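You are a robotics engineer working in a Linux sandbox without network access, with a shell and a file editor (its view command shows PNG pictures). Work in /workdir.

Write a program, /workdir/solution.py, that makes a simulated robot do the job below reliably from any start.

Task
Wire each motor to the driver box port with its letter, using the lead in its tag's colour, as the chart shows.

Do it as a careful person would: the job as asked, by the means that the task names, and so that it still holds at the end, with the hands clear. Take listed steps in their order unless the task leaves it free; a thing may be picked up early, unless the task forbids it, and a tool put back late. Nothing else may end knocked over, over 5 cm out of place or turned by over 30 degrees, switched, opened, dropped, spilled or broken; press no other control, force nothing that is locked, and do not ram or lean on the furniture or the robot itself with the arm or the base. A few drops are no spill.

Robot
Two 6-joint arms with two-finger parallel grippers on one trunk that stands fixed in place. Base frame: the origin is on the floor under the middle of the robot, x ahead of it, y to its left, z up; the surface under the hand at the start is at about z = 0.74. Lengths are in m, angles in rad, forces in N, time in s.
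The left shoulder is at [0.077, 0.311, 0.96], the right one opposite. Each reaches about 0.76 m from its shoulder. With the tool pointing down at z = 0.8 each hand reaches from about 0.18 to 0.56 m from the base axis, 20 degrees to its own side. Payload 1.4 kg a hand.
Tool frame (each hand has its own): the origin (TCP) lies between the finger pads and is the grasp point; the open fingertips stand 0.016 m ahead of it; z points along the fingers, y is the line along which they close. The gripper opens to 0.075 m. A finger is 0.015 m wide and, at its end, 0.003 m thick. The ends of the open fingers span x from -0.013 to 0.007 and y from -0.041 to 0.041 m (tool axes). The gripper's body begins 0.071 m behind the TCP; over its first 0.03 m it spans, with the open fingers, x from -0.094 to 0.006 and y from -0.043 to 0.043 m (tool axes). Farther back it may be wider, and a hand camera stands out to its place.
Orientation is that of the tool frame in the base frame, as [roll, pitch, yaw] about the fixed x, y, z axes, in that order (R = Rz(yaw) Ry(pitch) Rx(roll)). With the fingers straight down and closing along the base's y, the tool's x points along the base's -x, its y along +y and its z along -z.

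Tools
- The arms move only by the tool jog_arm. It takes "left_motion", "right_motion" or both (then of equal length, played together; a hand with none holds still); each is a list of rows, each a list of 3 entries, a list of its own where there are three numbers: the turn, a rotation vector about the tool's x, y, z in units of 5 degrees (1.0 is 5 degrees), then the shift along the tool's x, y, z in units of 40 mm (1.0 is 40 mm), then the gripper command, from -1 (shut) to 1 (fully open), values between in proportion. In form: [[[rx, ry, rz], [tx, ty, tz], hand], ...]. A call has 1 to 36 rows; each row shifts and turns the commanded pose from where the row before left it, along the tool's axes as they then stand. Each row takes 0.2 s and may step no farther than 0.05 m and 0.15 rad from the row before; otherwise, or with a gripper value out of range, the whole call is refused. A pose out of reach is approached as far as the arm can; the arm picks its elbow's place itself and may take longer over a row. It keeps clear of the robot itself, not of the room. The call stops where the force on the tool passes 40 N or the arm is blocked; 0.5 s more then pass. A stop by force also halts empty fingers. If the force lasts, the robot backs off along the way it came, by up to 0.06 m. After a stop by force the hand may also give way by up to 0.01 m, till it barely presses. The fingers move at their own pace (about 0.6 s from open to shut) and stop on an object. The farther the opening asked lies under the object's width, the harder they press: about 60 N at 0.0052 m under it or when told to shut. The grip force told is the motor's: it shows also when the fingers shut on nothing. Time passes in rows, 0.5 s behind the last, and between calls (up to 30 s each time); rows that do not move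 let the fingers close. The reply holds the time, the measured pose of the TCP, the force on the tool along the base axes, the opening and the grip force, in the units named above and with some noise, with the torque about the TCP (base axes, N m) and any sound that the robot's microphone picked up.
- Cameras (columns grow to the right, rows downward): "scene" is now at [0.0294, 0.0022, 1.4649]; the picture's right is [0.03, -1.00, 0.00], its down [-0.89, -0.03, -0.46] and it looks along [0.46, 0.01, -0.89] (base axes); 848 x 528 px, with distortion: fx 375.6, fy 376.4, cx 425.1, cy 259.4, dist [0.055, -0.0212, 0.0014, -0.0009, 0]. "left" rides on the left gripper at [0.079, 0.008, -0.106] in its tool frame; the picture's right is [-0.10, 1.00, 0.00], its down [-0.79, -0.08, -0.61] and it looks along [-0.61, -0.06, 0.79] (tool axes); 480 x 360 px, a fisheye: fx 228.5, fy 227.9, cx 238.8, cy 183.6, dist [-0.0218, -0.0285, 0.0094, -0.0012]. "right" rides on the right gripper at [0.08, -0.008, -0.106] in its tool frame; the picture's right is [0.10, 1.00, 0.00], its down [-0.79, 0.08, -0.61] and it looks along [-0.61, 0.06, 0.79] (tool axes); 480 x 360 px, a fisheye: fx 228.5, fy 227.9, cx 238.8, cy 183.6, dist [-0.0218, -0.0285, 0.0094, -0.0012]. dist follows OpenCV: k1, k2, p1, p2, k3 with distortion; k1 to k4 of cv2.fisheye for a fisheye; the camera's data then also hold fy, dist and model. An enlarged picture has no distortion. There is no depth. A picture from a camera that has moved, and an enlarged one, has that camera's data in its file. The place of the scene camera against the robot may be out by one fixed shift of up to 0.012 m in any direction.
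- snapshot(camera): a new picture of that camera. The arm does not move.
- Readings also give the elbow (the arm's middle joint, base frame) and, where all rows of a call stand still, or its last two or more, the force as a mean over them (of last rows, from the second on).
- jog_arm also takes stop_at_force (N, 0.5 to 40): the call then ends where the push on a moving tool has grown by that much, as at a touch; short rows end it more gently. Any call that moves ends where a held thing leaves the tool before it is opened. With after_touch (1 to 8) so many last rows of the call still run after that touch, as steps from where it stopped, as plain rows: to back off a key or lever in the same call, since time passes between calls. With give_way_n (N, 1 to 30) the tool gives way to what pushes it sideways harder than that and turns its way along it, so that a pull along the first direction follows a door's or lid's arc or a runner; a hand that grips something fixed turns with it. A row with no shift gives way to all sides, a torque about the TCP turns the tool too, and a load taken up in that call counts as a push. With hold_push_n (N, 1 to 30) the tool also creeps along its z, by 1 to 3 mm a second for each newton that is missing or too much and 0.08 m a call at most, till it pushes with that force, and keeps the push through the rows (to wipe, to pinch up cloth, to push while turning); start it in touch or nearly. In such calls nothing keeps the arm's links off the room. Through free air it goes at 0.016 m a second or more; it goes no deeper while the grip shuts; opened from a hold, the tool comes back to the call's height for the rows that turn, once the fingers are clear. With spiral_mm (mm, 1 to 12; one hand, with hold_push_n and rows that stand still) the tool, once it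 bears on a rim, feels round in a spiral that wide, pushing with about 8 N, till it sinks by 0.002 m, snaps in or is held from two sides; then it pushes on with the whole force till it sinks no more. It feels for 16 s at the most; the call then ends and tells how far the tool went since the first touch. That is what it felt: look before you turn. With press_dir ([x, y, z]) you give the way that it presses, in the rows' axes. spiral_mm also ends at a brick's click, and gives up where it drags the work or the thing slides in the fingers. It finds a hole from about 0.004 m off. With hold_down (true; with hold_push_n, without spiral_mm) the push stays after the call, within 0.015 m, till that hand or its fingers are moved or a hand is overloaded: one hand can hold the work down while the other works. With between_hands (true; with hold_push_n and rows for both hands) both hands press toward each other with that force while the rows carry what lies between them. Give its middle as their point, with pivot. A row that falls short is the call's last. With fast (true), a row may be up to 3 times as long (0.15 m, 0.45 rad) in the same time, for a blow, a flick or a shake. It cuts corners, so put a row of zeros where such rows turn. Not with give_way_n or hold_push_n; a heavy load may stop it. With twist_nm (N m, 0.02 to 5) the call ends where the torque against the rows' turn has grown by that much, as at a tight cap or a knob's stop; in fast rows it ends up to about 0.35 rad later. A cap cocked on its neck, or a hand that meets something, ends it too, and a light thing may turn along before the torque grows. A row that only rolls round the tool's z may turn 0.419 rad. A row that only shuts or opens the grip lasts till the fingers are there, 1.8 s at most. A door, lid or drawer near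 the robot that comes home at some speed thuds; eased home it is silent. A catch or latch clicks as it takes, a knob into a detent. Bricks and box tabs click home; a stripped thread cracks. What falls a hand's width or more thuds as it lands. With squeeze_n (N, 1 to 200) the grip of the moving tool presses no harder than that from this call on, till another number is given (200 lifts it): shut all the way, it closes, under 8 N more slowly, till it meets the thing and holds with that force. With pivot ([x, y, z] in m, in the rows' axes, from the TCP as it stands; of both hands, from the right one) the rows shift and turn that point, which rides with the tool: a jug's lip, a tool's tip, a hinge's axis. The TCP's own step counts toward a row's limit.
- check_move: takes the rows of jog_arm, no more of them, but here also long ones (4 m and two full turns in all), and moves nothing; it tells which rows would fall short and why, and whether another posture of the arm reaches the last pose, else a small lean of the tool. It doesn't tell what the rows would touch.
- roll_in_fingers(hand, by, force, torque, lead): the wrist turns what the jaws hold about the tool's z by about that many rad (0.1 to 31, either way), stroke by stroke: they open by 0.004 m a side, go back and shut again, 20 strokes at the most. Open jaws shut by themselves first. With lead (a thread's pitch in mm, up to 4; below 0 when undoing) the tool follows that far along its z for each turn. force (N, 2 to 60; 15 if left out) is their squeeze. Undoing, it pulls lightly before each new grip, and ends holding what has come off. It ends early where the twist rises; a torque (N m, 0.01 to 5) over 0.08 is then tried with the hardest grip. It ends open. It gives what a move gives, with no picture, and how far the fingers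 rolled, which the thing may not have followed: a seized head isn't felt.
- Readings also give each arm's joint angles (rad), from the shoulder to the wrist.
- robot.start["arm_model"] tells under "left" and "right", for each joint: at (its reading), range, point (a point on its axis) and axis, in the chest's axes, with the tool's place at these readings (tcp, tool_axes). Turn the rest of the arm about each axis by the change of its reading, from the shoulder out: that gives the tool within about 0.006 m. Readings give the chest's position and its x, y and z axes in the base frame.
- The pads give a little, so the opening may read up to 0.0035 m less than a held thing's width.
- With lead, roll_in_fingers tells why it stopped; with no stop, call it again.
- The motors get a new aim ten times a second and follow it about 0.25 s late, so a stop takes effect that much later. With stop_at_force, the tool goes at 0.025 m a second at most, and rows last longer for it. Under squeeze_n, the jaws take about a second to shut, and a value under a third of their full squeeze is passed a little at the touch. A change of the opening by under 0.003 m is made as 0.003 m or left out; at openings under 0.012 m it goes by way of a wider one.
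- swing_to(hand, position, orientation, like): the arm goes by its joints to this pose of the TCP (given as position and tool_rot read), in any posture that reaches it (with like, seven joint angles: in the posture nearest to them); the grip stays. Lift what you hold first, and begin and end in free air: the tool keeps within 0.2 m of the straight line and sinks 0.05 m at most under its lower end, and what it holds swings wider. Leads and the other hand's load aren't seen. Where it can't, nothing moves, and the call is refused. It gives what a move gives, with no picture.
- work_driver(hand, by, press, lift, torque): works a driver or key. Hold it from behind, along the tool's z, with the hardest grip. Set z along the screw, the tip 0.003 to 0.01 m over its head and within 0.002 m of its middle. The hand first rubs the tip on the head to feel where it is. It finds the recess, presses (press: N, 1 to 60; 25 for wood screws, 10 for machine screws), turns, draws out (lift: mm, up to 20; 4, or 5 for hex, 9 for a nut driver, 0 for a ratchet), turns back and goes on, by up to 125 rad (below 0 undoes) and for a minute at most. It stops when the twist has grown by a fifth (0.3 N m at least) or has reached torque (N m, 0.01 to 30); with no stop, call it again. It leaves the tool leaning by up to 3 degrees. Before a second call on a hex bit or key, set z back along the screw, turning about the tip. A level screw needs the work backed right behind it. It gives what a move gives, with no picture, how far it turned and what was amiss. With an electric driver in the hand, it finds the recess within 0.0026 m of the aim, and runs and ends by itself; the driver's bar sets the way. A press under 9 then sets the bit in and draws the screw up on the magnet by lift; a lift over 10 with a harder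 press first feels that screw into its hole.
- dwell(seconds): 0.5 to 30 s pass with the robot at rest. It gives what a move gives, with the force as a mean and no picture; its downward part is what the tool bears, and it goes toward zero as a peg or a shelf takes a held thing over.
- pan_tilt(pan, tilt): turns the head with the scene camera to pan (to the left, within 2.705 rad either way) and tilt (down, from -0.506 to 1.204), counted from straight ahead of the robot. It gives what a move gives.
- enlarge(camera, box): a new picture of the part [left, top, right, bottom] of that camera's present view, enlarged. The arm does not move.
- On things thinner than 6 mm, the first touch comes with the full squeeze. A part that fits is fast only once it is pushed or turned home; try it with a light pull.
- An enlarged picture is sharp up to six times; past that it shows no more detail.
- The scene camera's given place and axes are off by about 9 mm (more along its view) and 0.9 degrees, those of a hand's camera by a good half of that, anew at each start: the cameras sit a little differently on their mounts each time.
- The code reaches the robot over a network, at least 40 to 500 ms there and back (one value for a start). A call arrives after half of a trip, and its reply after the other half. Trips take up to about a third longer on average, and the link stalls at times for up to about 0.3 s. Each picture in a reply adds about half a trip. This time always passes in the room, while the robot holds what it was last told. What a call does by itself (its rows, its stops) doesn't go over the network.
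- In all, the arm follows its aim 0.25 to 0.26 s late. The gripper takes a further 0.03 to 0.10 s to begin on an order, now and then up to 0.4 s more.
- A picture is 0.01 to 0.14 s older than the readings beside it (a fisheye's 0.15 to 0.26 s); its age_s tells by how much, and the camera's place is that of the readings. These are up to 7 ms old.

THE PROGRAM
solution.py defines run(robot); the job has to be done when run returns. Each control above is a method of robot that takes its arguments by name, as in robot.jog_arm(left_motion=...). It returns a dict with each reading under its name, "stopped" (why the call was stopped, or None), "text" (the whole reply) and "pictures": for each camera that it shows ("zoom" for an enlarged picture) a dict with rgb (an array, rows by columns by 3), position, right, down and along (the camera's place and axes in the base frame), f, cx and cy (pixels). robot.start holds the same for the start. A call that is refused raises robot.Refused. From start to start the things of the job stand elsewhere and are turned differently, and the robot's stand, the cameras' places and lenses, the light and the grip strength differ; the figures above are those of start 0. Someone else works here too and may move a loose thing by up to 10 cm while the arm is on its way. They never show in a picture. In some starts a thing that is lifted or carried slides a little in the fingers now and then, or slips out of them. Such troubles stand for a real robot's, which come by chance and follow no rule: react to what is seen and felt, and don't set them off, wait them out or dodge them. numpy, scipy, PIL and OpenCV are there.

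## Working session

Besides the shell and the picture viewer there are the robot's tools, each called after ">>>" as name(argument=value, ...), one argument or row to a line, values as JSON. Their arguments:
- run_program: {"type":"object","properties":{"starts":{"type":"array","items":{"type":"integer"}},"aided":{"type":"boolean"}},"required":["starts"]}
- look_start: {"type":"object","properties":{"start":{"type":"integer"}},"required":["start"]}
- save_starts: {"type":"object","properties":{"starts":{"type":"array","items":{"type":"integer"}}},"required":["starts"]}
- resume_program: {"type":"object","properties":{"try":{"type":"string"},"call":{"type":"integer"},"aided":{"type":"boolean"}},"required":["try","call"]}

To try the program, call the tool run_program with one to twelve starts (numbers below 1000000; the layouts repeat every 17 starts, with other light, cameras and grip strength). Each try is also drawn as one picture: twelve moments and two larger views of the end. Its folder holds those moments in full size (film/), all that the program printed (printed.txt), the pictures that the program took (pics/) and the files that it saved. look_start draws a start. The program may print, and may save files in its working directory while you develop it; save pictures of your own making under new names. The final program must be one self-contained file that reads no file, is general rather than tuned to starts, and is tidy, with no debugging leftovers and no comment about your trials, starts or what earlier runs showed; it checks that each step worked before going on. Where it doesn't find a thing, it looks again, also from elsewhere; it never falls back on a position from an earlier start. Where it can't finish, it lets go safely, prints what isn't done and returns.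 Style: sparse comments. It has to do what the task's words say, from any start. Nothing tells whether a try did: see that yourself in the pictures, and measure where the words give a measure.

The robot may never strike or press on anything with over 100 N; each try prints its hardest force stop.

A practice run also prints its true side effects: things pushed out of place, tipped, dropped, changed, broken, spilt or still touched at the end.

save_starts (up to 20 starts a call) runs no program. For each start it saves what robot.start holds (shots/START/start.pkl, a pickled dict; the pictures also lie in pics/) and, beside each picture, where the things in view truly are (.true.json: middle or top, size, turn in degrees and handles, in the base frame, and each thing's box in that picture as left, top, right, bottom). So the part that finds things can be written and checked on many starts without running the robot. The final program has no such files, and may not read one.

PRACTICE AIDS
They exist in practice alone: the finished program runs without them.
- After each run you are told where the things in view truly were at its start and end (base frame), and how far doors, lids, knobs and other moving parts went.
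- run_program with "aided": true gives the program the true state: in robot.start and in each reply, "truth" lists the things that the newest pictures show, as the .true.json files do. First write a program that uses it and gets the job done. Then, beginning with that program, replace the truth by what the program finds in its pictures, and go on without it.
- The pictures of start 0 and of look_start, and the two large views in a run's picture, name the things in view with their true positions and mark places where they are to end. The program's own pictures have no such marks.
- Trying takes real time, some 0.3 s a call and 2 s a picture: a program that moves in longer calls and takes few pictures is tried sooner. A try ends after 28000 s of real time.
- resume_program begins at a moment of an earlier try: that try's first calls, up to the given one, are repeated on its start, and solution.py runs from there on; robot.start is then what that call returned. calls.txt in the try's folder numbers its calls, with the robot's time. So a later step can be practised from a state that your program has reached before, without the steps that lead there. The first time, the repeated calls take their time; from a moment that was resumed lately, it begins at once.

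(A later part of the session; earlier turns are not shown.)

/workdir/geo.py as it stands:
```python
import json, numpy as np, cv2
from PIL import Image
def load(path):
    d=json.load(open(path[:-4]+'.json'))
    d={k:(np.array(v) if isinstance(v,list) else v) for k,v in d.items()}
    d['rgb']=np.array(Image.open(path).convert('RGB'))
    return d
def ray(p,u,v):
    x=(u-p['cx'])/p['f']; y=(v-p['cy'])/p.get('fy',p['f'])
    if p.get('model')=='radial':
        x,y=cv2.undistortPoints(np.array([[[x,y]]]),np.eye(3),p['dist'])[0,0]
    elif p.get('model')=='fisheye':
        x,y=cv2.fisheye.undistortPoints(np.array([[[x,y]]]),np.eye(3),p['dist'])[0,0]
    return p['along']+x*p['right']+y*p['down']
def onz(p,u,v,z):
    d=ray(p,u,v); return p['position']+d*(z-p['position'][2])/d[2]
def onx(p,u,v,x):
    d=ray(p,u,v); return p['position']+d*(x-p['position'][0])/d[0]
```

```bash
cd /workdir; cat src/0_head.py src/a_geom.py src/b_edges.py
```

```text
"""Wires each motor to the driver box port with its letter, using the lead in its tag's colour."""
import itertools

import cv2
import numpy as np
from scipy.ndimage import gaussian_filter1d
from scipy.spatial.transform import Rotation

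PIXEL_ORIGIN = 0.5
MM = 0.001
UP = np.array([0.0, 0.0, 1.0])
GREY = 120.0


def pose(rot=None, at=(0, 0, 0)):
    out = np.eye(4)
    out[:3, :3] = np.eye(3) if rot is None else rot
    out[:3, 3] = at
    return out


def inverse(frame):
    return pose(frame[:3, :3].T, -frame[:3, :3].T @ frame[:3, 3])


def apply(frame, points):
    return np.asarray(points, float) @ frame[:3, :3].T + frame[:3, 3]


def turn(vector):
    return Rotation.from_rotvec(vector).as_matrix()


def turn_of(rot):
    return Rotation.from_matrix(rot).as_rotvec()


def flat(x, y, z, yaw):
    return pose(turn([0, 0, yaw]), (x, y, z))


def heading(frame):
    return float(np.arctan2(frame[1, 0], frame[0, 0]))


def wrap(angle):
    return (angle + np.pi) % (2 * np.pi) - np.pi


def norm(vectors):
    return np.linalg.norm(vectors, axis=-1)


def unit(vectors):
    vectors = np.asarray(vectors, float)
    return vectors / np.maximum(norm(vectors), 1e-12)[..., None]


def grid(*axes):
    return np.stack(np.meshgrid(*axes, indexing="ij"), -1).reshape(-1, len(axes))


def camera_pose(picture):
    axes = np.array([picture["right"], picture["down"], picture["along"]], float).T
    return pose(Rotation.from_matrix(axes).as_matrix(), picture["position"])


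def balanced(rgb):
    """Scales the channels so that the room's greys come out neutral and the table near GREY."""
    pixels = rgb[::4, ::4].reshape(-1, 3)
    pixels = pixels[pixels.mean(1) > 0.55 * np.percentile(pixels.mean(1), 80)] + 1
    cast = np.median(pixels / pixels.mean(1, keepdims=True), 0)
    return rgb * (GREY / np.clip(np.median(pixels.mean(1)), 70, 160) / cast).astype(np.float32)


class View:
    """A picture together with its camera's pose in some frame."""

    def __init__(self, picture, camera=None):
        self.rgb = balanced(np.asarray(picture["rgb"], np.float32))
        self.camera = camera_pose(picture) if camera is None else camera
        self.focal = np.array([picture["f"], picture.get("fy", picture["f"])], float)
        self.centre = np.array([picture["cx"], picture["cy"]], float) - PIXEL_ORIGIN
        self.model = picture.get("model")
        self.dist = np.array(picture.get("dist", np.zeros(5)), float)
        self.size = np.array(self.rgb.shape[1::-1])
        self.blocked = np.zeros(self.rgb.shape[:2], np.float32)
        self.layers = {}

    @property
    def eye(self):
        return self.camera[:3, 3]

    def project(self, points):
        local = (np.asarray(points, float) - self.eye) @ self.camera[:3, :3]
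        k = self.dist
        if self.model == "fisheye":
            radius = np.maximum(norm(local[..., :2]), 1e-9)
            angle = np.minimum(np.arctan2(radius, local[..., 2]), 1.7)
            a2 = angle * angle
            bent = angle * (1 + a2 * (k[0] + a2 * (k[1] + a2 * (k[2] + a2 * k[3]))))
            return local[..., :2] * (bent / radius)[..., None] * self.focal + self.centre
        xy = local[..., :2] / np.maximum(local[..., 2:], 1e-4)
        if self.model == "radial":
            x, y = xy[..., 0], xy[..., 1]
            r2 = np.minimum(x * x + y * y, 3.0)
            gain = 1 + r2 * (k[0] + r2 * (k[1] + r2 * k[4]))
            xy = np.stack([x * gain + 2 * k[2] * x * y + k[3] * (r2 + 2 * x * x),
                           y * gain + 2 * k[3] * x * y + k[2] * (r2 + 2 * y * y)], -1)
        return xy * self.focal + self.centre

    def rays(self, pixels):
        xy = ((np.asarray(pixels, float) - self.centre) / self.focal).reshape(-1, 1, 2)
        if self.model == "fisheye":
            xy = cv2.fisheye.undistortPoints(xy, np.eye(3), self.dist)
        elif self.model == "radial":
            xy = cv2.undistortPoints(xy, np.eye(3), self.dist)
        return unit(np.c_[xy[:, 0], np.ones(len(xy))] @ self.camera[:3, :3].T)

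    def sees(self, pixels, margin=3):
        inside = np.all((pixels >= margin) & (pixels <= self.size - 1 - margin), -1)
        if self.model == "fisheye":
            inside &= norm((pixels - self.centre) / self.focal) < 0.98
        return inside & (sample(self.blocked, pixels) < 0.01)

    def layer(self, name):
        """'white' is high on pale things only; a colour's name gives that colour's strength."""
        if name not in self.layers:
            if name == "grey":
                self.layers[name] = self.rgb.mean(2)
            elif name == "white":
                self.layers[name] = cv2.GaussianBlur(self.rgb, (0, 0), 0.5).min(2)
            else:
                self.layers[name] = colour_strength(self.rgb, name)
        return self.layers[name]

    def tint(self, colour):
        """From 0 to 1: how surely each pixel has this colour."""
        if (colour,) not in self.layers:
            smooth = cv2.GaussianBlur(self.rgb, (0, 0), 0.7)
            self.layers[colour,] = np.clip((colour_strength(smooth, colour) / (smooth.max(2) + 20) - 0.14) / 0.16, 0, 1)
        return self.layers[colour,]

    def slope(self, name, blur):
        blur = max(blur, 1.0)
        smooth = cv2.GaussianBlur(self.layer(name), (0, 0), blur)
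        slope = np.dstack([cv2.Sobel(smooth, cv2.CV_32F, 1, 0), cv2.Sobel(smooth, cv2.CV_32F, 0, 1)]) * blur / 3
        return slope * (self.blocked < 0.01)[..., None]


def sample(image, pixels):
    pixels = np.clip(np.asarray(pixels, np.float32), -1e4, 1e4)
    listed = pixels.reshape(-1, 2)
    count = len(listed)
    padded = np.pad(listed, ((0, 512 - count % 512), (0, 0))).reshape(-1, 512, 2)
    values = cv2.remap(image, padded, None, cv2.INTER_LINEAR, borderMode=cv2.BORDER_REPLICATE)
    return values.reshape((-1,) + image.shape[2:])[:count].reshape(pixels.shape[:-1] + image.shape[2:])


def colour_strength(rgb, colour):
    red, green, blue = np.moveaxis(rgb, -1, 0)
    if colour == "red":
        return red - np.maximum(green, blue) - np.maximum(green - blue, 0)
    if colour == "yellow":
        return np.minimum(red, 1.2 * green) - blue
    if colour == "green":
        return green - np.maximum(red, blue)
    return blue - 0.5 * (red + green)
class Edges:
    """Points on a model's edges, each with its tangent and the direction of its darker side."""

    def __init__(self, rows):
        self.rows = np.asarray(rows, float).reshape(-1, 4, 3)
        self.points, self.along, self.dark, self.facing = np.moveaxis(self.rows, 1, 0)

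    @staticmethod
    def join(parts):
        return Edges(np.concatenate([part.rows for part in parts]))

    def pick(self, chosen):
        return Edges(self.rows[chosen])


def line_edges(start, end, dark, facing=(0, 0, 0), pitch=2 * MM, trim=0.8 * MM):
    start, end = np.asarray(start, float), np.asarray(end, float)
    length = norm(end - start) - 2 * trim
    count = max(1, int(round(length / pitch))) if length > 0 else 0
    along = unit(end - start)
    return Edges([[start + along * (trim + length * (i + 0.5) / count), along, dark, facing] for i in range(count)])


def polygon_edges(corners, facing, dark_inside=True, **spacing):
    corners, facing = np.asarray(corners, float), np.asarray(facing, float)
    following = np.roll(corners, -1, 0)
    side = np.sign(np.cross(corners, following).sum(0) @ facing) * (1 if dark_inside else -1)
    return Edges.join([line_edges(a, b, side * np.cross(facing, unit(b - a)), facing, **spacing)
                       for a, b in zip(corners, following)])


def ring_edges(centre, axis, radius, count):
    """A circle that is darker outside."""
    first = unit(np.cross(axis, (0.3, 1, 0.2)))
    outward = Rotation.from_rotvec(np.outer(np.arange(count) * 2 * np.pi / count, axis)).apply(first)
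    return Edges([[centre + radius * out, np.cross(axis, out), out, axis] for out in outward])


def outline_edges(low, high, rounding, eye, dark_inside=False, **spacing):
    """The silhouette of a rounded box as seen from eye."""
    bounds = np.array([np.add(low, rounding), np.subtract(high, rounding)])
    parts = []
    for axis in range(3):
        a, b = (axis + 1) % 3, (axis + 2) % 3
        for i, j in ((0, 0), (0, 1), (1, 0), (1, 1)):
            start, corner = bounds[0].copy(), np.zeros(3)
            start[[a, b]] = bounds[i, a], bounds[j, b]
            corner[[a, b]] = 2 * i - 1, 2 * j - 1
            shown = corner * (eye - start) > rounding
            if shown[a] == shown[b]:
                continue
            end = start.copy()
            end[axis] = bounds[1, axis]
            out = unit(np.cross(end - start, eye - start))
            out *= np.sign(out @ corner)
            parts.append(line_edges(start + rounding * out, end + rounding * out, -out if dark_inside else out, **spacing))
    return Edges.join(parts) if parts else Edges([])


def ray_hits(boxes, origins, rays, slack=0.0):
    """For each ray and box (low, high): after how many of its lengths the ray enters the box, or infinity."""
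    boxes, origins = np.asarray(boxes), np.asarray(origins)[..., None, :]
    rays = np.where(np.abs(rays) < 1e-9, 1e-9, rays)[:, None]
    near, far = (boxes[:, 0] + slack - origins) / rays, (boxes[:, 1] - slack - origins) / rays
    enter, leave = np.minimum(near, far).max(2), np.maximum(near, far).min(2)
    return np.where((enter < leave) & (leave > 0), enter, np.inf)


def hidden_by(boxes, points, eye, slack=0.7 * MM):
    return np.any(ray_hits(boxes, points, eye - points, slack) < 1, 1)


class Trace:
    """A model's edges as they fall into one view."""

    def __init__(self, view, frame, edges, layer):
        rot = frame[:3, :3]
        points = apply(frame, edges.points)
        pixels = view.project(points)
        slope = np.stack([view.project(points + 1e-5 * axis) - pixels for axis in rot.T], -1) / 1e-5
        scale = np.linalg.norm(slope, axis=(1, 2)) / np.sqrt(2)
        along = np.einsum("nij,nj->ni", slope, edges.along)
        across = unit(along[:, ::-1] * (1, -1))
        darkward = np.einsum("ni,nij,nj->n", across, slope, edges.dark) / np.maximum(scale, 1e-9)
        across *= np.sign(darkward)[:, None]
        frontal = np.einsum("ni,ni->n", edges.facing @ rot.T, unit(view.eye - points))
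        keep = view.sees(pixels) & (np.abs(darkward) > 0.28) & (norm(along) > 0.25 * scale)
        keep &= (frontal > 0.2) | ~edges.facing.any(1)
        self.view, self.image, self.kept = view, view.layer(layer), keep
        self.points, self.pixels, self.scale = edges.points[keep], pixels[keep], scale[keep]
        self.along, self.across = along[keep], across[keep]
        shift = np.einsum("ni,nij->nj", self.across, slope[keep])
        self.jacobian = np.c_[shift, np.cross(self.points, shift)]

    def search(self, coarseness):
        """For each point: how far off the picture's edge lies, its contrast, and the step (pixels)."""
        step = np.maximum(0.2 * MM * self.scale, 0.4) * coarseness
        offsets = np.arange(-13, 14)
        run = unit(self.along) * np.maximum(0.4 * MM * norm(self.along), 0.6)[:, None]
        spots = (self.pixels[:, None, None] + (step[:, None] * offsets)[:, :, None, None] * self.across[:, None, None]
                 + np.arange(-2, 3)[:, None] * run[:, None, None])
        profile = sample(self.image, spots).mean(2)
        fall = -gaussian_filter1d(profile, 1.6, axis=1, order=1, mode="nearest") * 4.0
        peaks = (fall[:, 1:-1] >= fall[:, :-2]) & (fall[:, 1:-1] > fall[:, 2:])
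        favour = np.exp(-0.5 * (offsets[1:-1] / 5.5) ** 2) * (np.abs(offsets[1:-1]) <= 10)
        best = np.argmax(np.sqrt(np.maximum(fall[:, 1:-1], 0)) * peaks * favour, 1) + 1
        rows = np.arange(len(best))
        before, top, after = fall[rows, best - 1], fall[rows, best], fall[rows, best + 1]
        fraction = np.clip(0.5 * (after - before) / np.maximum(2 * top - before - after, 1e-6), -0.5, 0.5)
        return (offsets[best] + fraction) * step, np.where(best > 2, np.maximum(top, 0), 0), step


class Fit:
    def __init__(self, frame, share, support, spread):
        self.frame, self.share, self.support, self.spread = frame, share, support, spread


def fit_model(views, model, frame, leeway, stages=(3, 2, 1.4, 1, 1), contrast=14.0):
    """Refines a model's pose on its edges.

    model(eye) lists (edges, layer); leeway is the doubt about frame, along and about its own axes.
    """
    prior = np.diag(np.asarray(leeway, float) ** -2.0)
    first, share, support, normal = frame, 0.0, 0, prior
    for coarseness in stages:
        parts = model(apply(inverse(frame), views[0].eye))
        traces = [Trace(view, frame, edges, layer) for view in views for edges, layer in parts if len(edges.rows)]
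        traces = [trace for trace in traces if len(trace.points)]
        if not traces:
            return Fit(frame, 0.0, 0, np.linalg.inv(prior))
        offset, strength, step = np.concatenate([trace.search(coarseness) for trace in traces], 1)
        jacobian = np.concatenate([trace.jacobian for trace in traces]) / step[:, None]
        offset = offset / step
        trust = np.clip(strength / contrast - 0.3, 0, 1)
        gone = inverse(first) @ frame
        gone = np.r_[gone[:3, 3], turn_of(gone[:3, :3])]
        change = np.zeros(6)
        for width in (8, 5, 3.5, 2.5, 2.5):
            miss = offset - jacobian @ change
            weight = trust * np.maximum(1 - (miss / width) ** 2, 0) ** 2
            normal = jacobian.T @ (jacobian * weight[:, None]) + prior
            change = np.linalg.solve(normal, jacobian.T @ (weight * offset) - prior @ gone)
        frame = frame @ pose(turn(change[3:]), change[:3])
        agreed = (np.abs(offset - jacobian @ change) < 1.5) & (trust > 0.2)
        share, support = float(agreed.mean()), int(agreed.sum())
    return Fit(frame, share, support, np.linalg.inv(normal))


def slide_model(view, parts, frame, reach):
    """Turns the model about the camera to where its edges meet the most contrast."""
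    votes, scale = 0.0, None
    for edges, layer in parts:
        trace = Trace(view, frame, edges, layer)
        if not len(trace.points):
            continue
        if scale is None:
            scale, middle = float(np.median(trace.scale)), trace.pixels.mean(0)
            stride = max(1.0, 0.6 * MM * scale)
            span = np.arange(-round(reach * scale / stride), round(reach * scale / stride) + 1) * stride
            shifts = grid(span, span)
        slope = view.slope(layer, stride)
        thin = slice(None, None, 1 + len(trace.points) // 250)
        fall = -np.einsum("snk,nk->sn", sample(slope, trace.pixels[thin] + shifts[:, None]), trace.across[thin])
        votes = votes + np.tanh(fall / 15).sum(1)
    if scale is None:
        return frame
    before, after = view.rays([middle, middle + shifts[np.argmax(votes)]])
    return pose(at=view.eye) @ pose(turn(np.cross(before, after))) @ pose(at=-view.eye) @ frame


def best_shift(view, parts, frame, shifts, blur):
    """Of the shifts (in the view's frame), the one at which the model's edges meet the most contrast."""
    votes = np.zeros(len(shifts))
    for edges, layer in parts:
        trace = Trace(view, frame, edges, layer)
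        if len(trace.points):
            thin = slice(None, None, 1 + len(trace.points) // 120)
            pixels = view.project(apply(frame, trace.points[thin]) + shifts[:, None])
            slope = view.slope(layer, blur * float(np.median(trace.scale)))
            votes += np.tanh(-np.einsum("snk,nk->sn", sample(slope, pixels), trace.across[thin]) / 15).sum(1) * thin.step
    return pose(at=shifts[np.argmax(votes)]) @ frame
```

```bash
cd /workdir; cat src/c_models.py src/d_leads.py src/d_scene.py
```

```text
COLOURS = ("red", "yellow", "green", "blue")

# Rig frame: the origin is on the table under the middle of the box's front, x points into the box.
PORT_Y = np.array([57, 19, -19, -57]) * MM
MOTOR_Y = np.array([220, 142, -142, -220]) * MM
SOCKET_Z = 35 * MM
BOX = np.array([(0, -85, 0), (80, 85, 74.2)]) * MM
SOCKET_BLOCK = np.array([(-0.2, -14, 23.6), (13, 14, 47.6)]) * MM
MOTOR_BODY = np.array([(12.6, -21, 0), (54, 21, 56)]) * MM
MOTOR_PLATE = np.array([(-0.3, -36, 0), (59.5, 36, 3.5)]) * MM
MOTOR_SHAFT = np.array([(30, -3, 56), (36, 3, 80)]) * MM
FRONT = np.array([-1.0, 0.0, 0.0])

# Outlines of the letters, in hundredths of their height.
GLYPHS = {
    "X": [(-25, 100), (-6, 100), (-1, 65), (4, 100), (24, 100), (15, 53), (26, 0), (6, 0), (-1, 38), (-8, 0),
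          (-27, 0), (-17, 53)],
    "Y": [(-26, 100), (-7, 100), (-1, 65), (5, 100), (25, 100), (8, 32), (8, 0), (-10, 0), (-10, 32)],
    "Z": [(-21, 100), (21, 100), (21, 84), (-3, 18), (20, 18), (20, 0), (-23, 0), (-23, 18), (-1, 82), (-21, 82)],
    "E": [(-21, 100), (20, 100), (20, 82), (-1, 82), (-1, 61), (19, 61), (19, 42), (-1, 42), (-1, 19), (21, 19),
          (21, 0), (-21, 0)],
}

# Plug frame: the origin is the middle of the body, x points along the nose.
PLUG_BODY = np.array([(-13, -8, -6.5), (13, 8, 6.5)]) * MM
PLUG_NOSE = np.array([(13, -5.8, -2.65), (21, 5.8, 2.65)]) * MM
PLUG_CONE = np.array([(-21, -2.8, -2.8), (-13, 2.8, 2.8)]) * MM
PLUG_TAIL = np.array([(-30, -1.6, -1.6), (-21, 1.6, 1.6)]) * MM
CABLE_RADIUS = 2 * MM

# Tool frame: the corner of the fingers that comes lowest when the tool leans forward.
APEX = np.array([6, 0, 15]) * MM
FULL_OPENING = 0.075


def at_y(box, y):
    return box + (0, y, 0)


RIG_SOLIDS = np.array([BOX] + [at_y(part, y) for y in MOTOR_Y for part in (SOCKET_BLOCK, MOTOR_BODY, MOTOR_SHAFT)])


def upright_rectangle(x, y, z, half_width, half_height):
    return [(x, y + a * half_width, z + b * half_height) for a, b in ((-1, -1), (1, -1), (1, 1), (-1, 1))]


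def level_rectangle(near, far, y, half_width, z):
    return [(near, y - half_width, z), (far, y - half_width, z), (far, y + half_width, z), (near, y + half_width, z)]


def vent_slots():
    return [level_rectangle(40.1 * MM, 70.65 * MM, (59.4 - 8.85 * i) * MM, 1.9 * MM, BOX[1, 2]) for i in range(14)]


def top_letter(letter, y):
    return [((5.5 + 0.217 * v) * MM, y - 0.217 * u * MM, BOX[1, 2]) for u, v in GLYPHS[letter]]


class RigModel:
    """The edges of the driver box and the four motors; letters are those over the ports, once known."""

    def __init__(self, letters=""):
        parts = [polygon_edges(slot, UP, pitch=8 * MM) for slot in vent_slots()]
        for y in PORT_Y:
            parts.append(polygon_edges(upright_rectangle(0, y, SOCKET_Z - 0.1 * MM, 6.5 * MM, 3.6 * MM), FRONT))
        for y, letter in zip(PORT_Y, letters):
            front = [(0, y - 0.19 * u * MM, (49.2 + 0.193 * v) * MM) for u, v in GLYPHS[letter]]
            parts += [polygon_edges(front, FRONT, pitch=2.5 * MM), polygon_edges(top_letter(letter, y), UP, pitch=4 * MM)]
        for y in MOTOR_Y:
            hole = upright_rectangle(-0.25 * MM, y, SOCKET_Z + 0.1 * MM, 6.5 * MM, 3.6 * MM)
            tag = level_rectangle(1.05 * MM, 11.8 * MM, y, 11.9 * MM, 47.7 * MM)
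            parts += [polygon_edges(hole, FRONT), polygon_edges(tag, UP, pitch=3 * MM)]
            for x, side in itertools.product((8.7 * MM, 50.8 * MM), (-1, 1)):
                parts.append(ring_edges(np.array([x, y + side * 27.05 * MM, 4.5 * MM]), UP, 3.8 * MM, 8))
        self.fixed = Edges.join(parts)

    def __call__(self, eye):
        parts = [self.fixed, outline_edges(*BOX, 2 * MM, eye, pitch=8 * MM)]
        for y in MOTOR_Y:
            parts.append(outline_edges(*at_y(SOCKET_BLOCK, y), 0.8 * MM, eye, pitch=2.5 * MM))
            parts.append(outline_edges(*at_y(MOTOR_PLATE, y), 0.5 * MM, eye, dark_inside=True, pitch=6 * MM))
        edges = Edges.join(parts)
        return [(edges.pick(~hidden_by(RIG_SOLIDS, edges.points, eye, 1.1 * MM)), "white")]


class PlugModel:
    def __init__(self, colour, nose=True):
        self.colour, self.nose = colour, nose

    def __call__(self, eye):
        spacing = dict(pitch=1.2 * MM, trim=0.3 * MM)
        body = outline_edges(*PLUG_BODY, 1.4 * MM, eye, **spacing)
        root, tail = np.array([-13 * MM, 0, 0]), np.array([-21 * MM, 0, 0])
        tail_end = np.array([(-40, -3.2, -3.2), (-13.5, 3.2, 3.2)]) * MM
        parts = [body.pick(~hidden_by([tail_end], body.points, eye, 0))]
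        if unit(eye - root) @ FRONT > 0.35:
            ring = ring_edges(root, FRONT, 3.95 * MM, 24)
            ring = ring.pick(ring.dark @ unit(eye * (0, 1, 1)) > 0)
            ring.dark *= -1
            side = unit(np.cross(FRONT, eye))
            flanks = Edges.join([line_edges(root + s * side * 3.95 * MM, tail + s * side * 2.9 * MM, -s * side, **spacing)
                                 for s in (-1, 1)])
            behind = flanks.points + (flanks.points - eye) * ((root[0] - flanks.points[:, :1]) / (flanks.points - eye)[:, :1])
            parts += [ring, flanks.pick(np.all(np.abs(behind[:, 1:]) < PLUG_BODY[1, 1:] - MM, 1))]
        layers = [(Edges.join(parts), self.colour)]
        if self.nose:
            nose = outline_edges(*PLUG_NOSE, 0.2 * MM, eye, **spacing)
            layers.append((nose.pick(~hidden_by([PLUG_BODY], nose.points, eye, -0.4 * MM)), "white"))
        return layers


def finger_edges(opening):
    parts = []
    for side in (-1, 1):
        def point(x, out, z):
            return np.array([x * MM, side * (opening / 2 + out * MM), z * MM])
        parts.append(line_edges(point(6, 2.85, 13), point(6.9, 6.75, -10), (0, -side, 0), pitch=MM))
        parts.append(line_edges(point(5.5, 0.3, 14.8), point(5.5, 2, 14.8), (0, 0, -1), pitch=0.15 * MM, trim=0))
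        parts.append(line_edges(point(-9, 0, 13.3), point(-15, 0, 6.6), (0, side, 0), pitch=MM))
    return Edges.join(parts)


def hand_hulls(opening):
    """Convex pieces that together enclose the fingers and the gripper's body, in the tool frame."""
    tip = [(7, 0, 16), (7, 3, 16), (-8, 0, 16), (-8, 3, 16), (7, 0, -14), (7, 8, -14), (-35, 0, -14), (-35, 8, -14)]
    base = tip[4:] + [(9, 0, -71), (9, 24, -71), (9, 26, -45), (-75, 0, -50), (-100, 0, -71), (-100, 24, -71)]
    hulls = [(np.array(part) * MM + (0, opening / 2, 0)) * (1, side, 1) for part in (tip, base) for side in (-1, 1)]
    return hulls + [grid((-0.1, 0.012), (-0.05, 0.05), (-0.11, -0.066))]


def block(view, hull, margin):
    """Marks the part of the view that a convex body covers."""
    pairs = np.array(list(itertools.combinations(hull, 2)))
    points = np.concatenate([pairs[:, 0] + share * (pairs[:, 1] - pairs[:, 0]) for share in (0, 0.33, 0.67, 1)])
    outline = cv2.convexHull(np.clip(view.project(points), -5000, 5000).astype(np.int32))
    cv2.fillConvexPoly(view.blocked, outline, 1.0)
    width = 2 * margin * view.focal[0] / norm(np.mean(hull, 0) - view.eye) + 2
    cv2.polylines(view.blocked, [outline], True, 1.0, int(round(width)))


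def corners(box):
    return grid(*np.transpose(box))
class Patch:
    """The pixels around a place where a plug may be, for judging poses by the colours they predict."""

    def __init__(self, view, colour, centre):
        self.eye = view.eye
        across = unit(np.cross(centre - view.eye, view.camera[:3, 1]))
        steps = np.arange(-30, 30.1, 1.2) * MM
        points = centre + grid(steps, steps) @ [across, np.cross(unit(centre - view.eye), across)]
        pixels = view.project(points)
        self.rays, self.seen = unit(points - view.eye), view.sees(pixels, 0)
        tint, rgb = sample(view.tint(colour), pixels), sample(view.rgb, pixels)
        pale = np.clip((rgb.min(1) / GREY - 1.0) / 0.3, 0, 1)
        dark = np.clip((0.8 - rgb.max(1) / GREY) / 0.25, 0, 1)
        self.votes = (2 * np.c_[tint, pale, dark, tint] - 1) * (1, 1.5, 1.5, 0.7) * self.seen[:, None]

    def match(self, plug):
        """The sum of the votes for a plug in that pose, and the share of its pixels that agree."""
        hits = ray_hits([PLUG_BODY, PLUG_NOSE, PLUG_CONE, PLUG_TAIL], apply(inverse(plug), self.eye), self.rays @ plug[:3, :3])
        covered = np.isfinite(hits.min(1)) & self.seen
        votes = self.votes[covered, hits[covered].argmin(1)]
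        return float(votes.sum()), float(np.sum(votes > 0) / max(len(votes), 40))


def on_level(view, pixels, z):
    rays = view.rays(pixels)
    return view.eye + rays * ((z - view.eye[2]) / np.minimum(rays[:, 2], -0.02))[:, None]


def thick_spots(view, colour, z):
    """The middles, at height z, of the patches of a colour that are too thick to be cable."""
    mask = ((view.tint(colour) > 0.5) & (view.blocked < 0.01)).astype(np.uint8)
    if not len(rows):
        return np.zeros((0, 3))
    pixels = np.c_[columns, rows]
    size = norm(on_level(view, pixels, z) - view.eye) / view.focal[0]
    filled = cv2.morphologyEx(mask, cv2.MORPH_CLOSE, np.ones((3, 3), np.uint8))
    cores = np.zeros_like(mask)
    cores[rows, columns] = (cv2.distanceTransform(filled, cv2.DIST_L2, 5)[rows, columns] - 0.5) * size > 3.7 * MM
    _, _, stats, middles = cv2.connectedComponentsWithStats(cores)
    order = np.argsort(-stats[1:, cv2.CC_STAT_AREA])[:8] + 1
    return on_level(view, middles[order], z) if len(order) else np.zeros((0, 3))


def fit_plug(view, colour, guesses, leeway):
    """Refines the guesses that match best; returns the best fit, with its match as agreement."""
    patch = Patch(view, colour, guesses[0][:3, 3])
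    model, fits = PlugModel(colour), []
    for guess in sorted(guesses, key=lambda plug: -patch.match(plug)[0])[:3]:
        across = unit(np.cross(guess[:3, 3] - view.eye, UP))
        steps = np.arange(-5, 5.1, 0.7) * MM
        shifts = grid(steps, steps) @ [across, np.cross(UP, across)]
        guess = best_shift(view, model(apply(inverse(guess), view.eye)), guess, shifts, 0.7 * MM)
        fit = fit_model([view], model, guess, leeway)
        fit.votes, fit.agreement = patch.match(fit.frame)
        fits.append(fit)
    return max(fits, key=lambda fit: fit.votes * (0.5 + fit.share))


def lying_poses(middle, table_z):
    """A plug flat on the table, on its broad or its narrow side, in every direction."""
    return [flat(*middle[:2], table_z + height, yaw) @ pose(turn([roll, 0, 0]))
            for roll, height in ((0, PLUG_BODY[1, 2]), (np.pi / 2, PLUG_BODY[1, 1]))
            for yaw in np.radians(np.arange(0, 360, 12))]


def find_plugs(view, colour, table_z, leeway, near=None, within=np.inf):
    """The plugs of a colour that lie on the table, the surest first."""
    spots = [spot for spot in thick_spots(view, colour, table_z + 6.5 * MM) if near is None or norm(spot - near) < within]
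    fits = [fit_plug(view, colour, lying_poses(spot, table_z), leeway) for spot in spots]
    found = []
    for fit in sorted(fits, key=lambda fit: -fit.agreement - fit.share):
        if fit.agreement > 0.75 and fit.share > 0.5 and all(gap(fit.frame, other.frame)[0] > 0.011 for other in found):
            found.append(fit)
    return found
def pixel_box(view, points, margin=0):
    pixels = view.project(points)
    low = np.clip(pixels.min(0) - margin, 0, view.size - 12)
    high = np.clip(pixels.max(0) + margin, low + 12, view.size)
    return [int(round(value)) for value in (*low, *high)]


def top_view(view, image, frame, xs, ys, z):
    """The picture as it would lie on a level plane of frame; rows run along x, columns along y."""
    points = apply(frame, grid(xs, ys, [z]))
    return sample(image, view.project(points).reshape(len(xs), len(ys), 2))


def box_candidates(view, table_z):
    """Places where the picture looks like the lid of the driver box, best first."""
    cell = 2 * MM
    fine = np.ones((320, 680), np.float32)
    for shape in vent_slots() + [top_letter("X", y) for y in PORT_Y]:
        cv2.fillPoly(fine, [np.round((np.array(shape)[:, 1::-1] - BOX[0, 1::-1]) / cell * 8).astype(np.int32)], 0.0)
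    lid = cv2.GaussianBlur(cv2.resize(fine, (85, 40), interpolation=cv2.INTER_AREA), (0, 0), 1.1)[1:-1, 1:-1]
    xs, ys = np.arange(0.2, 0.9, cell), np.arange(-0.6, 0.6, cell)
    found = []
    for yaw in np.radians(np.arange(-30, 31, 3)):
        frame = flat(0, 0, table_z, yaw)
        match = cv2.matchTemplate(top_view(view, view.layer("grey"), frame, xs, ys, BOX[1, 2]), lid, cv2.TM_CCOEFF_NORMED)
        row, column = np.unravel_index(np.argmax(match), match.shape)
        shift = (xs[row] - 1.5 * cell, ys[column] - 1.5 * cell - BOX[0, 1], 0)
        found.append((float(match[row, column]), frame @ pose(at=shift)))
    return [frame for _, frame in sorted(found, key=lambda item: -item[0])]


def letter_scores(views, rig, near, height, y, z):
    """How much a letter that lies flat on the rig looks like each known one (either way of contrast)."""
    middle = apply(rig, (near + height / 2, y, z))
    view = min(views, key=lambda v: norm(v.project(middle) - v.size / 2))
    us, vs = np.linspace(-0.48, 0.48, 41), np.linspace(-0.09, 1.09, 50)
    patch = top_view(view, view.rgb, rig, near + height * vs, y - height * us, z)
    ground = np.median(patch[8:-8, [1, 2, 3, -4, -3, -2]].reshape(-1, 3), 0)
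    ink = norm(patch - ground).astype(np.float32)
    scores = {}
    for letter, outline in GLYPHS.items():
        glyph = np.zeros((42, 31), np.float32)
        cv2.fillPoly(glyph, [np.round((np.array(outline) * 0.415 + (15, 0)) * 16).astype(np.int32)], 1.0, shift=4)
        scores[letter] = float(cv2.matchTemplate(ink, cv2.GaussianBlur(glyph, (0, 0), 1.3), cv2.TM_CCOEFF_NORMED).max())
    return scores, ground


def best_order(scores, names):
    return max(itertools.permutations(names), key=lambda order: sum(row[name] for row, name in zip(scores, order)))


def read_labels(views, rig):
    """The ports' letters, and the letter and colour of each motor's tag, from left to right."""
    ports = [letter_scores(views, rig, 5.5 * MM, 21.7 * MM, y, BOX[1, 2])[0] for y in PORT_Y]
    tags = [letter_scores(views, rig, 1.7 * MM, 9.5 * MM, y, 47.7 * MM) for y in MOTOR_Y]
    tints = [{colour: colour_strength(ground, colour) / ground.max() for colour in COLOURS} for _, ground in tags]
    return best_order(ports, GLYPHS), best_order([scores for scores, _ in tags], GLYPHS), best_order(tints, COLOURS)
```

```bash
cd /workdir; cat src/e_hand.py exp/dbg.py exp/job1.py exp/e9.py exp/lib.py
```

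```text
JOINTS = [0, 1, 3, 4, 5, 6]
DOWNWARD = np.diag([-1.0, 1.0, -1.0])


def leaning(yaw, lean):
    """The tool pointing down and forward by lean, with its camera behind it."""
    return turn([0, 0, yaw]) @ turn([0, -lean, 0]) @ DOWNWARD


def between(start, end, share):
    rot = start[:3, :3] @ turn(share * turn_of(start[:3, :3].T @ end[:3, :3]))
    return pose(rot, start[:3, 3] + share * (end[:3, 3] - start[:3, 3]))


def gap(start, end):
    return norm(end[:3, 3] - start[:3, 3]), norm(turn_of(start[:3, :3].T @ end[:3, :3]))


class Arm:
    def __init__(self, start, side):
        model = start["arm_model"][side]
        chest = pose(np.array(start["chest axes"]).T, start["chest position"])
        self.home = np.array(model["at"])[JOINTS]
        self.limits = np.array(model["range"])[JOINTS]
        self.points = apply(chest, np.array(model["point"])[JOINTS])
        self.axes = unit(np.array(model["axis"])[JOINTS] @ chest[:3, :3].T)
        self.tool = chest @ pose(turn(turn_of(np.array(model["tool_axes"]).T)), model["tcp"])

    def forward(self, angles):
        frame, points, axes = np.eye(4), [], []
        for point, axis, rot in zip(self.points, self.axes, turn(self.axes * (angles - self.home)[:, None])):
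            points.append(apply(frame, point))
            axes.append(frame[:3, :3] @ axis)
            frame = frame @ pose(rot, point - rot @ point)
        return frame @ self.tool, np.array(points), np.array(axes)

    def solve(self, target, angles=None):
        """Joint angles for a tool pose, or None where it is out of reach."""
        if angles is None:
            toward = target[:2, 3] - self.points[0, :2]
            swing = np.arctan2(toward[1], toward[0]) * self.axes[0, 2]
            angles = np.array([swing, 0.6, 1.8, 0.4, 1.57, 0.0])
        for _ in range(25):
            frame, points, axes = self.forward(angles)
            miss = np.r_[target[:3, 3] - frame[:3, 3], 0.3 * turn_of(target[:3, :3] @ frame[:3, :3].T)]
            if norm(miss) < 2e-5:
                return angles
            jacobian = np.r_[np.cross(axes, frame[:3, 3] - points).T, 0.3 * axes.T]
            change = jacobian.T @ np.linalg.solve(jacobian @ jacobian.T + 1e-5 * np.eye(6), miss)
            angles = np.clip(angles + change * min(1.0, 0.6 / np.abs(change).max()), *self.limits.T)
        return None

    def ease(self, target):
        """How far (rad) the pose keeps from the joints' ends and a stretched elbow; below 0 out of reach."""
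        angles = self.solve(target)
        if angles is None:
            return -1.0
        room = np.minimum(angles - self.limits[:, 0], self.limits[:, 1] - angles)
        return float(min(3 * room.min(), angles[2] - 0.35))


class Hand:
    """One arm. Poses given to it are true ones; its readings are off by offset and skew."""

    def __init__(self, robot, side):
        self.robot, self.side = robot, side
        self.sign = 1 if side == "left" else -1
        self.arm = Arm(robot.start, side)
        self.read(robot.start)
        self.aim = self.sensed.copy()
        self.order = min(self.opening, FULL_OPENING)
        self.camera = inverse(self.sensed) @ camera_pose(robot.start["pictures"][side])
        self.offset, self.skew = np.zeros(3), np.eye(3)
        self.lens = View(robot.start["pictures"][side])

    def read(self, reply):
        self.reply = reply
        rot = Rotation.from_euler("xyz", reply[self.side + "_tool_rot"]).as_matrix()
        self.sensed = pose(rot, reply[self.side + "_position"])
        self.opening = reply[self.side + "_gripper_width"]
        self.force = np.array(reply.get(self.side + "_mean force", reply[self.side + "_contact_force"]))

    @property
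    def tool(self):
        return pose(self.sensed[:3, :3] @ self.skew, self.sensed[:3, 3] + self.offset)

    def as_read(self, tool):
        return pose(tool[:3, :3] @ self.skew.T, tool[:3, 3] - self.offset)

    def learn(self, tool):
        """Takes in the tool's true pose as a picture showed it."""
        self.skew = self.sensed[:3, :3].T @ tool[:3, :3]
        self.offset = tool[:3, 3] - self.sensed[:3, 3]

    def jog(self, aims, rest=0, **options):
        """Plays one row for each aim; returns why it was stopped, or None."""
        aims = list(aims) + [aims[-1] if len(aims) else self.aim] * rest
        grip = float(np.clip(2 * self.order / FULL_OPENING - 1, -1, 1))
        for first in range(0, len(aims), 36):
            rows = []
            for aim in aims[first:first + 36]:
                step = inverse(self.aim) @ aim
                rows.append([(turn_of(step[:3, :3]) / np.radians(5)).tolist(), (step[:3, 3] / 0.04).tolist(), grip])
                self.aim = aim
            self.read(self.robot.jog_arm(**{self.side + "_motion": rows}, **options))
            if self.reply["stopped"]:
                self.aim = self.sensed.copy()
                return self.reply["stopped"]
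        return None

    def move(self, *tools, speed=0.2, **options):
        """Goes through true tool poses on straight lines, starting and ending gently."""
        stops = [self.aim] + [self.as_read(tool) for tool in tools]
        lengths = [max(shift / min(0.048, 0.2 * speed), angle / min(0.14, 0.8 * speed), 1e-6)
                   for shift, angle in itertools.starmap(gap, zip(stops, stops[1:]))]
        marks = np.r_[0, np.cumsum(lengths)]
        count = int(np.ceil(marks[-1] + (1.5 if marks[-1] > 1 else 0)))
        pace = np.minimum(np.minimum(np.arange(count), np.arange(count)[::-1]) * 0.4 + 0.45, 1)
        aims = []
        for mark in np.cumsum(pace) / pace.sum() * marks[-1]:
            leg = min(np.searchsorted(marks, mark), len(lengths)) - 1
            aims.append(between(stops[leg], stops[leg + 1], (mark - marks[leg]) / lengths[leg]))
        return self.jog(aims, **options)

    def settle(self, tool, tolerance=0.7 * MM, tries=3):
        """Leads the command beyond the pose by as much as the soft joints stay behind."""
        for _ in range(tries):
            wanted = self.as_read(tool)
            shift, angle = gap(self.sensed, wanted)
            if shift < tolerance and angle < 12 * tolerance:
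                break
            aim = pose(wanted[:3, :3] @ self.sensed[:3, :3].T @ self.aim[:3, :3],
                       self.aim[:3, 3] + wanted[:3, 3] - self.sensed[:3, 3])
            if gap(aim, wanted)[0] > 0.015 or gap(aim, self.aim)[1] > 0.1 or self.jog([aim]):
                break

    def set_opening(self, opening, **options):
        self.order = opening
        return self.jog([self.aim], **options)

    def view(self, picture):
        view = View(picture, self.tool @ self.camera)
        for hull in hand_hulls(self.opening):
            block(view, apply(self.tool, hull), 0.8 * MM)
        return view

    def look(self):
        return self.view(self.robot.snapshot(camera=self.side)["pictures"][self.side])

    def look_closely(self, point, half_width):
        self.lens.camera = self.tool @ self.camera
        middle = np.clip(self.lens.project(point), 60, self.lens.size - 60)
        half = np.clip(half_width * self.lens.focal[0] / norm(point - self.lens.eye), 30, 120)
        box = np.r_[np.maximum(middle - half, 0), np.minimum(middle + half, self.lens.size)]
        return self.view(self.robot.enlarge(camera=self.side, box=[int(v) for v in box])["pictures"]["zoom"])

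    def find_fingers(self):
        """Corrects the camera's place on the tool from where it sees the fingertips."""
        view = self.look_closely(apply(self.tool, APEX), self.opening / 2 + 0.025)
        view.camera, view.blocked = self.camera, 0 * view.blocked
        parts = [(finger_edges(self.opening), "grey")]
        toward = unit(APEX - view.eye)
        across = unit(np.cross(toward, FRONT))
        shifts = grid(np.arange(-20, 21, 2), np.arange(-13, 14), np.arange(-13, 14)) * MM
        frame = best_shift(view, parts, np.eye(4), shifts @ [toward, across, np.cross(toward, across)], 0.7 * MM)
        fit = fit_model([view], lambda eye: parts, frame, [0.01] * 3 + [0.004] * 3, stages=(2, 1.4, 1, 1))
        if fit.share > 0.7:
            self.camera = inverse(fit.frame) @ self.camera
        return fit.share > 0.7
import pickle, os, time, copy
np.set_printoptions(precision=1,suppress=True,linewidth=200)
LOG=open('log.txt','w')
REC=None
def note(*a): print('[%d]'%(REC.n if REC else 0),*a,file=LOG,flush=True)
def show(T): return '%s %s'%(T[:3,3]*1000,np.degrees(Rotation.from_matrix(T[:3,:3]).as_euler('xyz')))
class Recorder:
    def __init__(self,robot,n=0):
        global REC
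        self.robot,self.n,self.start,self.Refused=robot,n,robot.start,robot.Refused; self.f=open('replies.pkl','wb'); REC=self; self.job=None; self.npic=0
    def __getattr__(self,name):
        fn=getattr(self.robot,name)
        def call(**kw):
            self.n+=1
            r=fn(**kw)
            aims={s:h.aim.copy() for s,h in self.job.hands.items()} if self.job else None
            pickle.dump((self.n,name,kw,{k:v for k,v in r.items() if k not in('pictures',)},aims),self.f); self.f.flush()
            for k,p in (r.get('pictures') or {}).items():
                os.makedirs('p',exist_ok=True); cv2.imwrite('p/%04d_%s.jpg'%(self.n,kw.get('camera',k)),p['rgb'][...,::-1],[1,80])
            extra=[l for l in r['text'].split('\n') if l.split(':')[0] not in KNOWN and 'joints allow' not in l]
            if extra and name!='enlarge' and name!='snapshot': note('   SAYS',extra)
            return r
        return call
KNOWN={'time_s','chest position','chest axes','head pan, tilt','truth'}|{s+'_'+k for s in('left','right') for k in ('position','tool_rot','contact_force','mean force','ft_torque','gripper_width','grip_force','joint angles','elbow')}
def freeze(o,memo):
    if isinstance(o,Recorder): return ('__robot__',)
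    if type(o).__module__==Hand.__module__ and not isinstance(o,Exception):
        if id(o) in memo: return ('__ref__',id(o))
        memo.add(id(o))
        d={k:v for k,v in vars(o).items()}
        if isinstance(o,View): d.update(rgb=np.zeros((2,2,3),'f4'),layers={},blocked=np.zeros((2,2),'f4'))
        if 'reply' in d: d['reply']={k:v for k,v in d['reply'].items() if k!='pictures'}
        return ('__obj__',type(o).__name__,{k:freeze(v,memo) for k,v in d.items()},id(o))
    if isinstance(o,dict): return {k:freeze(v,memo) for k,v in o.items()}
    if isinstance(o,list): return [freeze(v,memo) for v in o]
    return o
def thaw(o,robot,memo):
    if isinstance(o,tuple) and o and isinstance(o[0],str):
        if o[0]=='__robot__': return robot
        if o[0]=='__ref__': return memo[o[1]]
        if o[0]=='__obj__':
            x=memo[o[3]]=object.__new__(globals()[o[1]]); x.__dict__.update({k:thaw(v,robot,memo) for k,v in o[2].items()}); return x
    if isinstance(o,dict): return {k:thaw(v,robot,memo) for k,v in o.items()}
    if isinstance(o,list): return [thaw(v,robot,memo) for v in o]
    return o
def checkpoint(job,tag=''):
    os.makedirs('ck',exist_ok=True); pickle.dump(freeze(job,set()),open('ck/%d.pkl'%REC.n,'wb')); note('CHECKPOINT',REC.n,tag)
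def restore(robot,run,n):
    rec=Recorder(robot,n); rec.job=thaw(pickle.load(open('/workdir/runs/%s/ck/%d.pkl'%(run,n),'rb')),rec,{}); return rec.job
TABLE_Z=0.74
def grasp_of(lean,along=-8.5*MM,height=-5*MM):
    return pose(leaning(0,lean),(along,0,height))@pose(at=-APEX)
def lifted(T,dz): return pose(at=(0,0,dz))@T
class Job:
    def __init__(self,robot):
        self.robot=robot
        self.hands={s:Hand(robot,s) for s in ('left','right')}
    def park(self,h):
        h.move(pose(leaning(0,0.3),(0.2,h.sign*0.55,1.0)),speed=0.3)
    def scene(self,points=None):
        if points is None: v=View(self.robot.snapshot(camera='scene')['pictures']['scene'])
        else: v=View(self.robot.enlarge(camera='scene',box=pixel_box(self.lens,points))['pictures']['zoom'])
        v.camera=self.fix@v.camera
        return v
    def find_rig(self):
        self.fix=np.eye(4)
        self.robot.pan_tilt(pan=0,tilt=1.03)
        self.lens=self.scene()
        rig=box_candidates(self.lens,TABLE_Z)[0]
        v=self.scene(apply(rig,grid((-0.03,0.1),(-0.28,0.28),(0,0.07))))
        f=fit_model([v],RigModel(),rig,[.02,.02,.02,.02,.02,.05])
        self.ports,self.motors,self.colours=read_labels([v],f.frame)
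        self.model=RigModel(self.ports)
        f=fit_model([v],self.model,f.frame,[.02,.02,.02,.02,.02,.05])
        self.rig=flat(*f.frame[:2,3],TABLE_Z,heading(f.frame))
        self.fix=self.rig@inverse(f.frame); self.lens.camera=self.fix@self.lens.camera
        note('rig',show(self.rig),f.share,self.ports,self.motors,self.colours)
    def see_rig(self,h,y,wide=False):
        if wide:
            w=h.look(); e=self.model(apply(inverse(self.rig),w.eye))[0][0]
            T=slide_model(w,[(e.pick(abs(e.points[:,1]-y)<0.12),'white')],self.rig,0.035)
            f=fit_model([w],self.model,T,[.015,.015,.015,.05,.05,.05],stages=(4,3,2,1.4,1,1))
            h.learn(self.rig@inverse(f.frame)@h.tool)
            note(' wide rig %.2f'%f.share,h.offset*1000,np.degrees(turn_of(h.skew)))
        z=h.look_closely(apply(self.rig,(0,y,0.03)),0.06)
        f=fit_model([z],self.model,self.rig,[.01,.01,.01,.05,.05,.05])
        z.camera=self.rig@inverse(f.frame)@z.camera
        h.learn(self.rig@inverse(f.frame)@h.tool)
        note(' rig %.2f %d'%(f.share,f.support),h.offset*1000,np.degrees(turn_of(h.skew)))
        return z
    def plugs(self,colour):
        v=self.scene(grid((0.25,0.75),(0.6,0.1) if colour in('yellow','blue') else (-0.6,-0.1),[TABLE_Z]))
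        return [f.frame for f in find_plugs(v,colour,TABLE_Z,[.01,.01,.0005,.02,.02,.2])]
    def pick(self,h,colour,plug,lean=np.radians(35)):
        G=grasp_of(lean); h.order=0.036
        h.move(lifted(plug@G,0.09),lifted(plug@G,0.045))
        for k,dz in enumerate((0.02,0.0,None)):
            z=h.look_closely(plug[:3,3],0.06 if k==0 else 0.03)
            if k==0:
                f=find_plugs(z,colour,plug[2,3]-6.5*MM,[.01,.01,.01,.06,.06,.2],plug[:3,3],0.04)[0]
            else: f=fit_plug(z,colour,[plug],[.005,.005,.005,.04,.04,.1])
            plug=f.frame
            note(' plug',show(plug),'%.2f %.2f'%(f.share,f.agreement),'rel',show(inverse(plug)@h.tool@inverse(G)))
            if dz is None: break
            h.move(lifted(plug@G,dz),speed=0.08); note('  moved',show(inverse(lifted(plug@G,dz))@h.tool),h.force)
            h.settle(lifted(plug@G,dz)); note('  settled',show(inverse(lifted(plug@G,dz))@h.tool),h.force)
        h.set_opening(0.0); note(' closed',h.opening,h.reply[h.side+'_grip_force'])
        h.held=inverse(h.tool)@plug
        h.move(lifted(h.tool,0.03),speed=0.08)
        self.see_held(h,colour,h.look_closely(apply(h.tool,h.held[:3,3]),0.025),G)
    def see_held(self,h,colour,z,G=grasp_of(np.radians(35))):
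        f=fit_model([z],PlugModel(colour),h.tool@h.held,[.003,.003,.003,.1,.1,.1])
        h.held=inverse(h.tool)@f.frame
        note(' held',show(G@h.held),'%.2f %d'%(f.share,f.support),np.sqrt(np.diag(f.spread))*[1000,1000,1000,57,57,57],h.opening)
    def approach(self,h,colour,y):
        seat=self.rig@pose(at=(-13*MM,y,SOCKET_Z))
        def at(back): return seat@pose(at=(-back,0,0))@inverse(h.held)
        h.move(at(0.06),speed=0.15)
        for k,back in enumerate((0.03,0.014,None)):
            z=self.see_rig(h,y,k==0); self.see_held(h,colour,z)
            note('  plug in seat',show(inverse(seat)@h.tool@h.held))
            if back is None: break
            h.move(at(back),speed=0.06); h.settle(at(back))
K=np.array([80,80,80,10,10,10.])
def loaded(h,tool,force,point):
    q=h.arm.solve(h.as_read(tool)); T,P,A=h.arm.forward(q)
    tau=np.cross(A,point-h.offset-P)@force
    return h.arm.forward(q+tau/K)[0]
def run(robot):
    J=restore(robot,'012_start7',64); h=J.hands['right']; y=PORT_Y[3]; colour='green'; o=J.hands['left']
    seat=J.rig@pose(at=(-13*MM,y,SOCKET_Z))
    def at(back): return seat@pose(at=(-back,0,0))@inverse(h.held)
    def now(): return inverse(seat)@h.tool@h.held
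    def rep(tag): note(tag,show(now()),'aim',show(inverse(seat)@pose(h.aim[:3,:3]@h.skew,h.aim[:3,3]+h.offset)@h.held),h.force,np.array(h.reply['right_ft_torque'])*10,h.reply['time_s'])
    goal=at(-0.001)
    def L(F,Fz=0): return loaded(h,goal,np.array([F,0,Fz]),apply(goal@h.held,(0.021,0,0)))
    def relax():
        if gap(h.aim,h.sensed)[0]>0.02: h.jog([L(f) for f in (16,12,8,4,2)])
        else: h.jog([L(2)])
        rep('relaxed')
    h.jog([h.aim]*3); rep('still')
    for F in (15.5,16,16.5,17,17.5,18,19,20):
        stop=h.jog([L(F)]); rep('one row %.1f'%F)
        if stop: break
    relax()
    h.jog([L(f) for f in (5,8,11,14,17,20)]); rep('ramp'); relax()
    h.jog([L(f) for f in (5,8,11,14,17,20,17,14,11,8,5,2)]); rep('pulse'); 
    h.jog([L(f,-0.3*f) for f in (5,8,11,14,17,20)],rest=2); rep('ramp fz'); relax()
    h.jog([L(f) for f in (5,8,11,14,17,20)],stop_at_force=35); rep('ramp saf'); relax()
    J.see_rig(h,y); rep('seen')
import sys; sys.path.insert(0,'/workdir')
import geo, pickle, glob, time, json
for f in sorted(glob.glob('/workdir/src/*.py')): exec(compile(open(f).read(),f,'exec'))
from PIL import Image
np.set_printoptions(precision=4,suppress=True,linewidth=200)
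def overlay(view,model,frame,gain=1.3,scale=1):
    im=cv2.resize(np.clip(view.rgb*gain+view.blocked[...,None]*[0,0,40],0,255).astype('u1'),None,fx=scale,fy=scale,interpolation=cv2.INTER_CUBIC)
    for e,l in model(apply(inverse(frame),view.eye)):
        if not len(e.rows): continue
        t=Trace(view,frame,e,l)
        if not len(t.points): continue
        off,st,step=t.search(1)
        for p,o,s,k in zip(t.pixels,off,st,step): cv2.circle(im,tuple(np.round(((p+0.5)*scale-0.5)*16).astype(int)),18,(0,255,255) if abs(o/k)<1.5 and s>7 else (255,0,255),-1,cv2.LINE_AA,4)
    return im
def tile(ims,out,cols=4):
    h=max(i.shape[0] for i in ims); w=max(i.shape[1] for i in ims); rows=(len(ims)+cols-1)//cols
    W=np.zeros((h*rows,w*cols,3),'u1')
    for k,i in enumerate(ims): W[(k//cols)*h:(k//cols)*h+i.shape[0],(k%cols)*w:(k%cols)*w+i.shape[1]]=i
    Image.fromarray(W).save(out)
def eul(T): return np.degrees(Rotation.from_matrix(T[:3,:3]).as_euler('xyz')).round(2)
def replies(run):
    out=[]
    with open(f'/workdir/runs/{run}/replies.pkl','rb') as f:
        while True:
            try: out.append(pickle.load(f))
            except EOFError: return out
def sensed_of(r,side): return pose(Rotation.from_euler('xyz',r[side+'_tool_rot']).as_matrix(),r[side+'_position'])
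def plot(series,size=(320,260),lines=False,title=''):
    im=np.full((size[1],size[0],3),255,'u1'); xs=np.concatenate([s[0] for s in series]); ys=np.concatenate([s[1] for s in series])
    lo=np.array([xs.min(),ys.min()]); hi=np.array([xs.max(),ys.max()])+1e-9
    def P(x,y): return (int(8+(x-lo[0])/(hi[0]-lo[0])*(size[0]-16)),int(size[1]-8-(y-lo[1])/(hi[1]-lo[1])*(size[1]-30)))
    cv2.line(im,P(0,lo[1]),P(0,hi[1]),(200,200,200)); cv2.line(im,P(lo[0],0),P(hi[0],0),(200,200,200))
    for s,c in zip(series,[(220,0,0),(0,0,220),(0,150,0),(200,150,0),(150,0,150),(0,150,150)]):
        pts=[P(x,y) for x,y in zip(s[0],s[1])]
        for p in pts: cv2.circle(im,p,2,c,-1)
        if lines: cv2.polylines(im,[np.array(pts)],False,c)
    cv2.putText(im,'%s x %.1f..%.1f y %.2f..%.2f'%(title,lo[0],hi[0],lo[1],hi[1]),(3,12),0,0.4,(0,0,0)); cv2.rectangle(im,(0,0),(size[0]-1,size[1]-1),(0,0,0))
    return im
```

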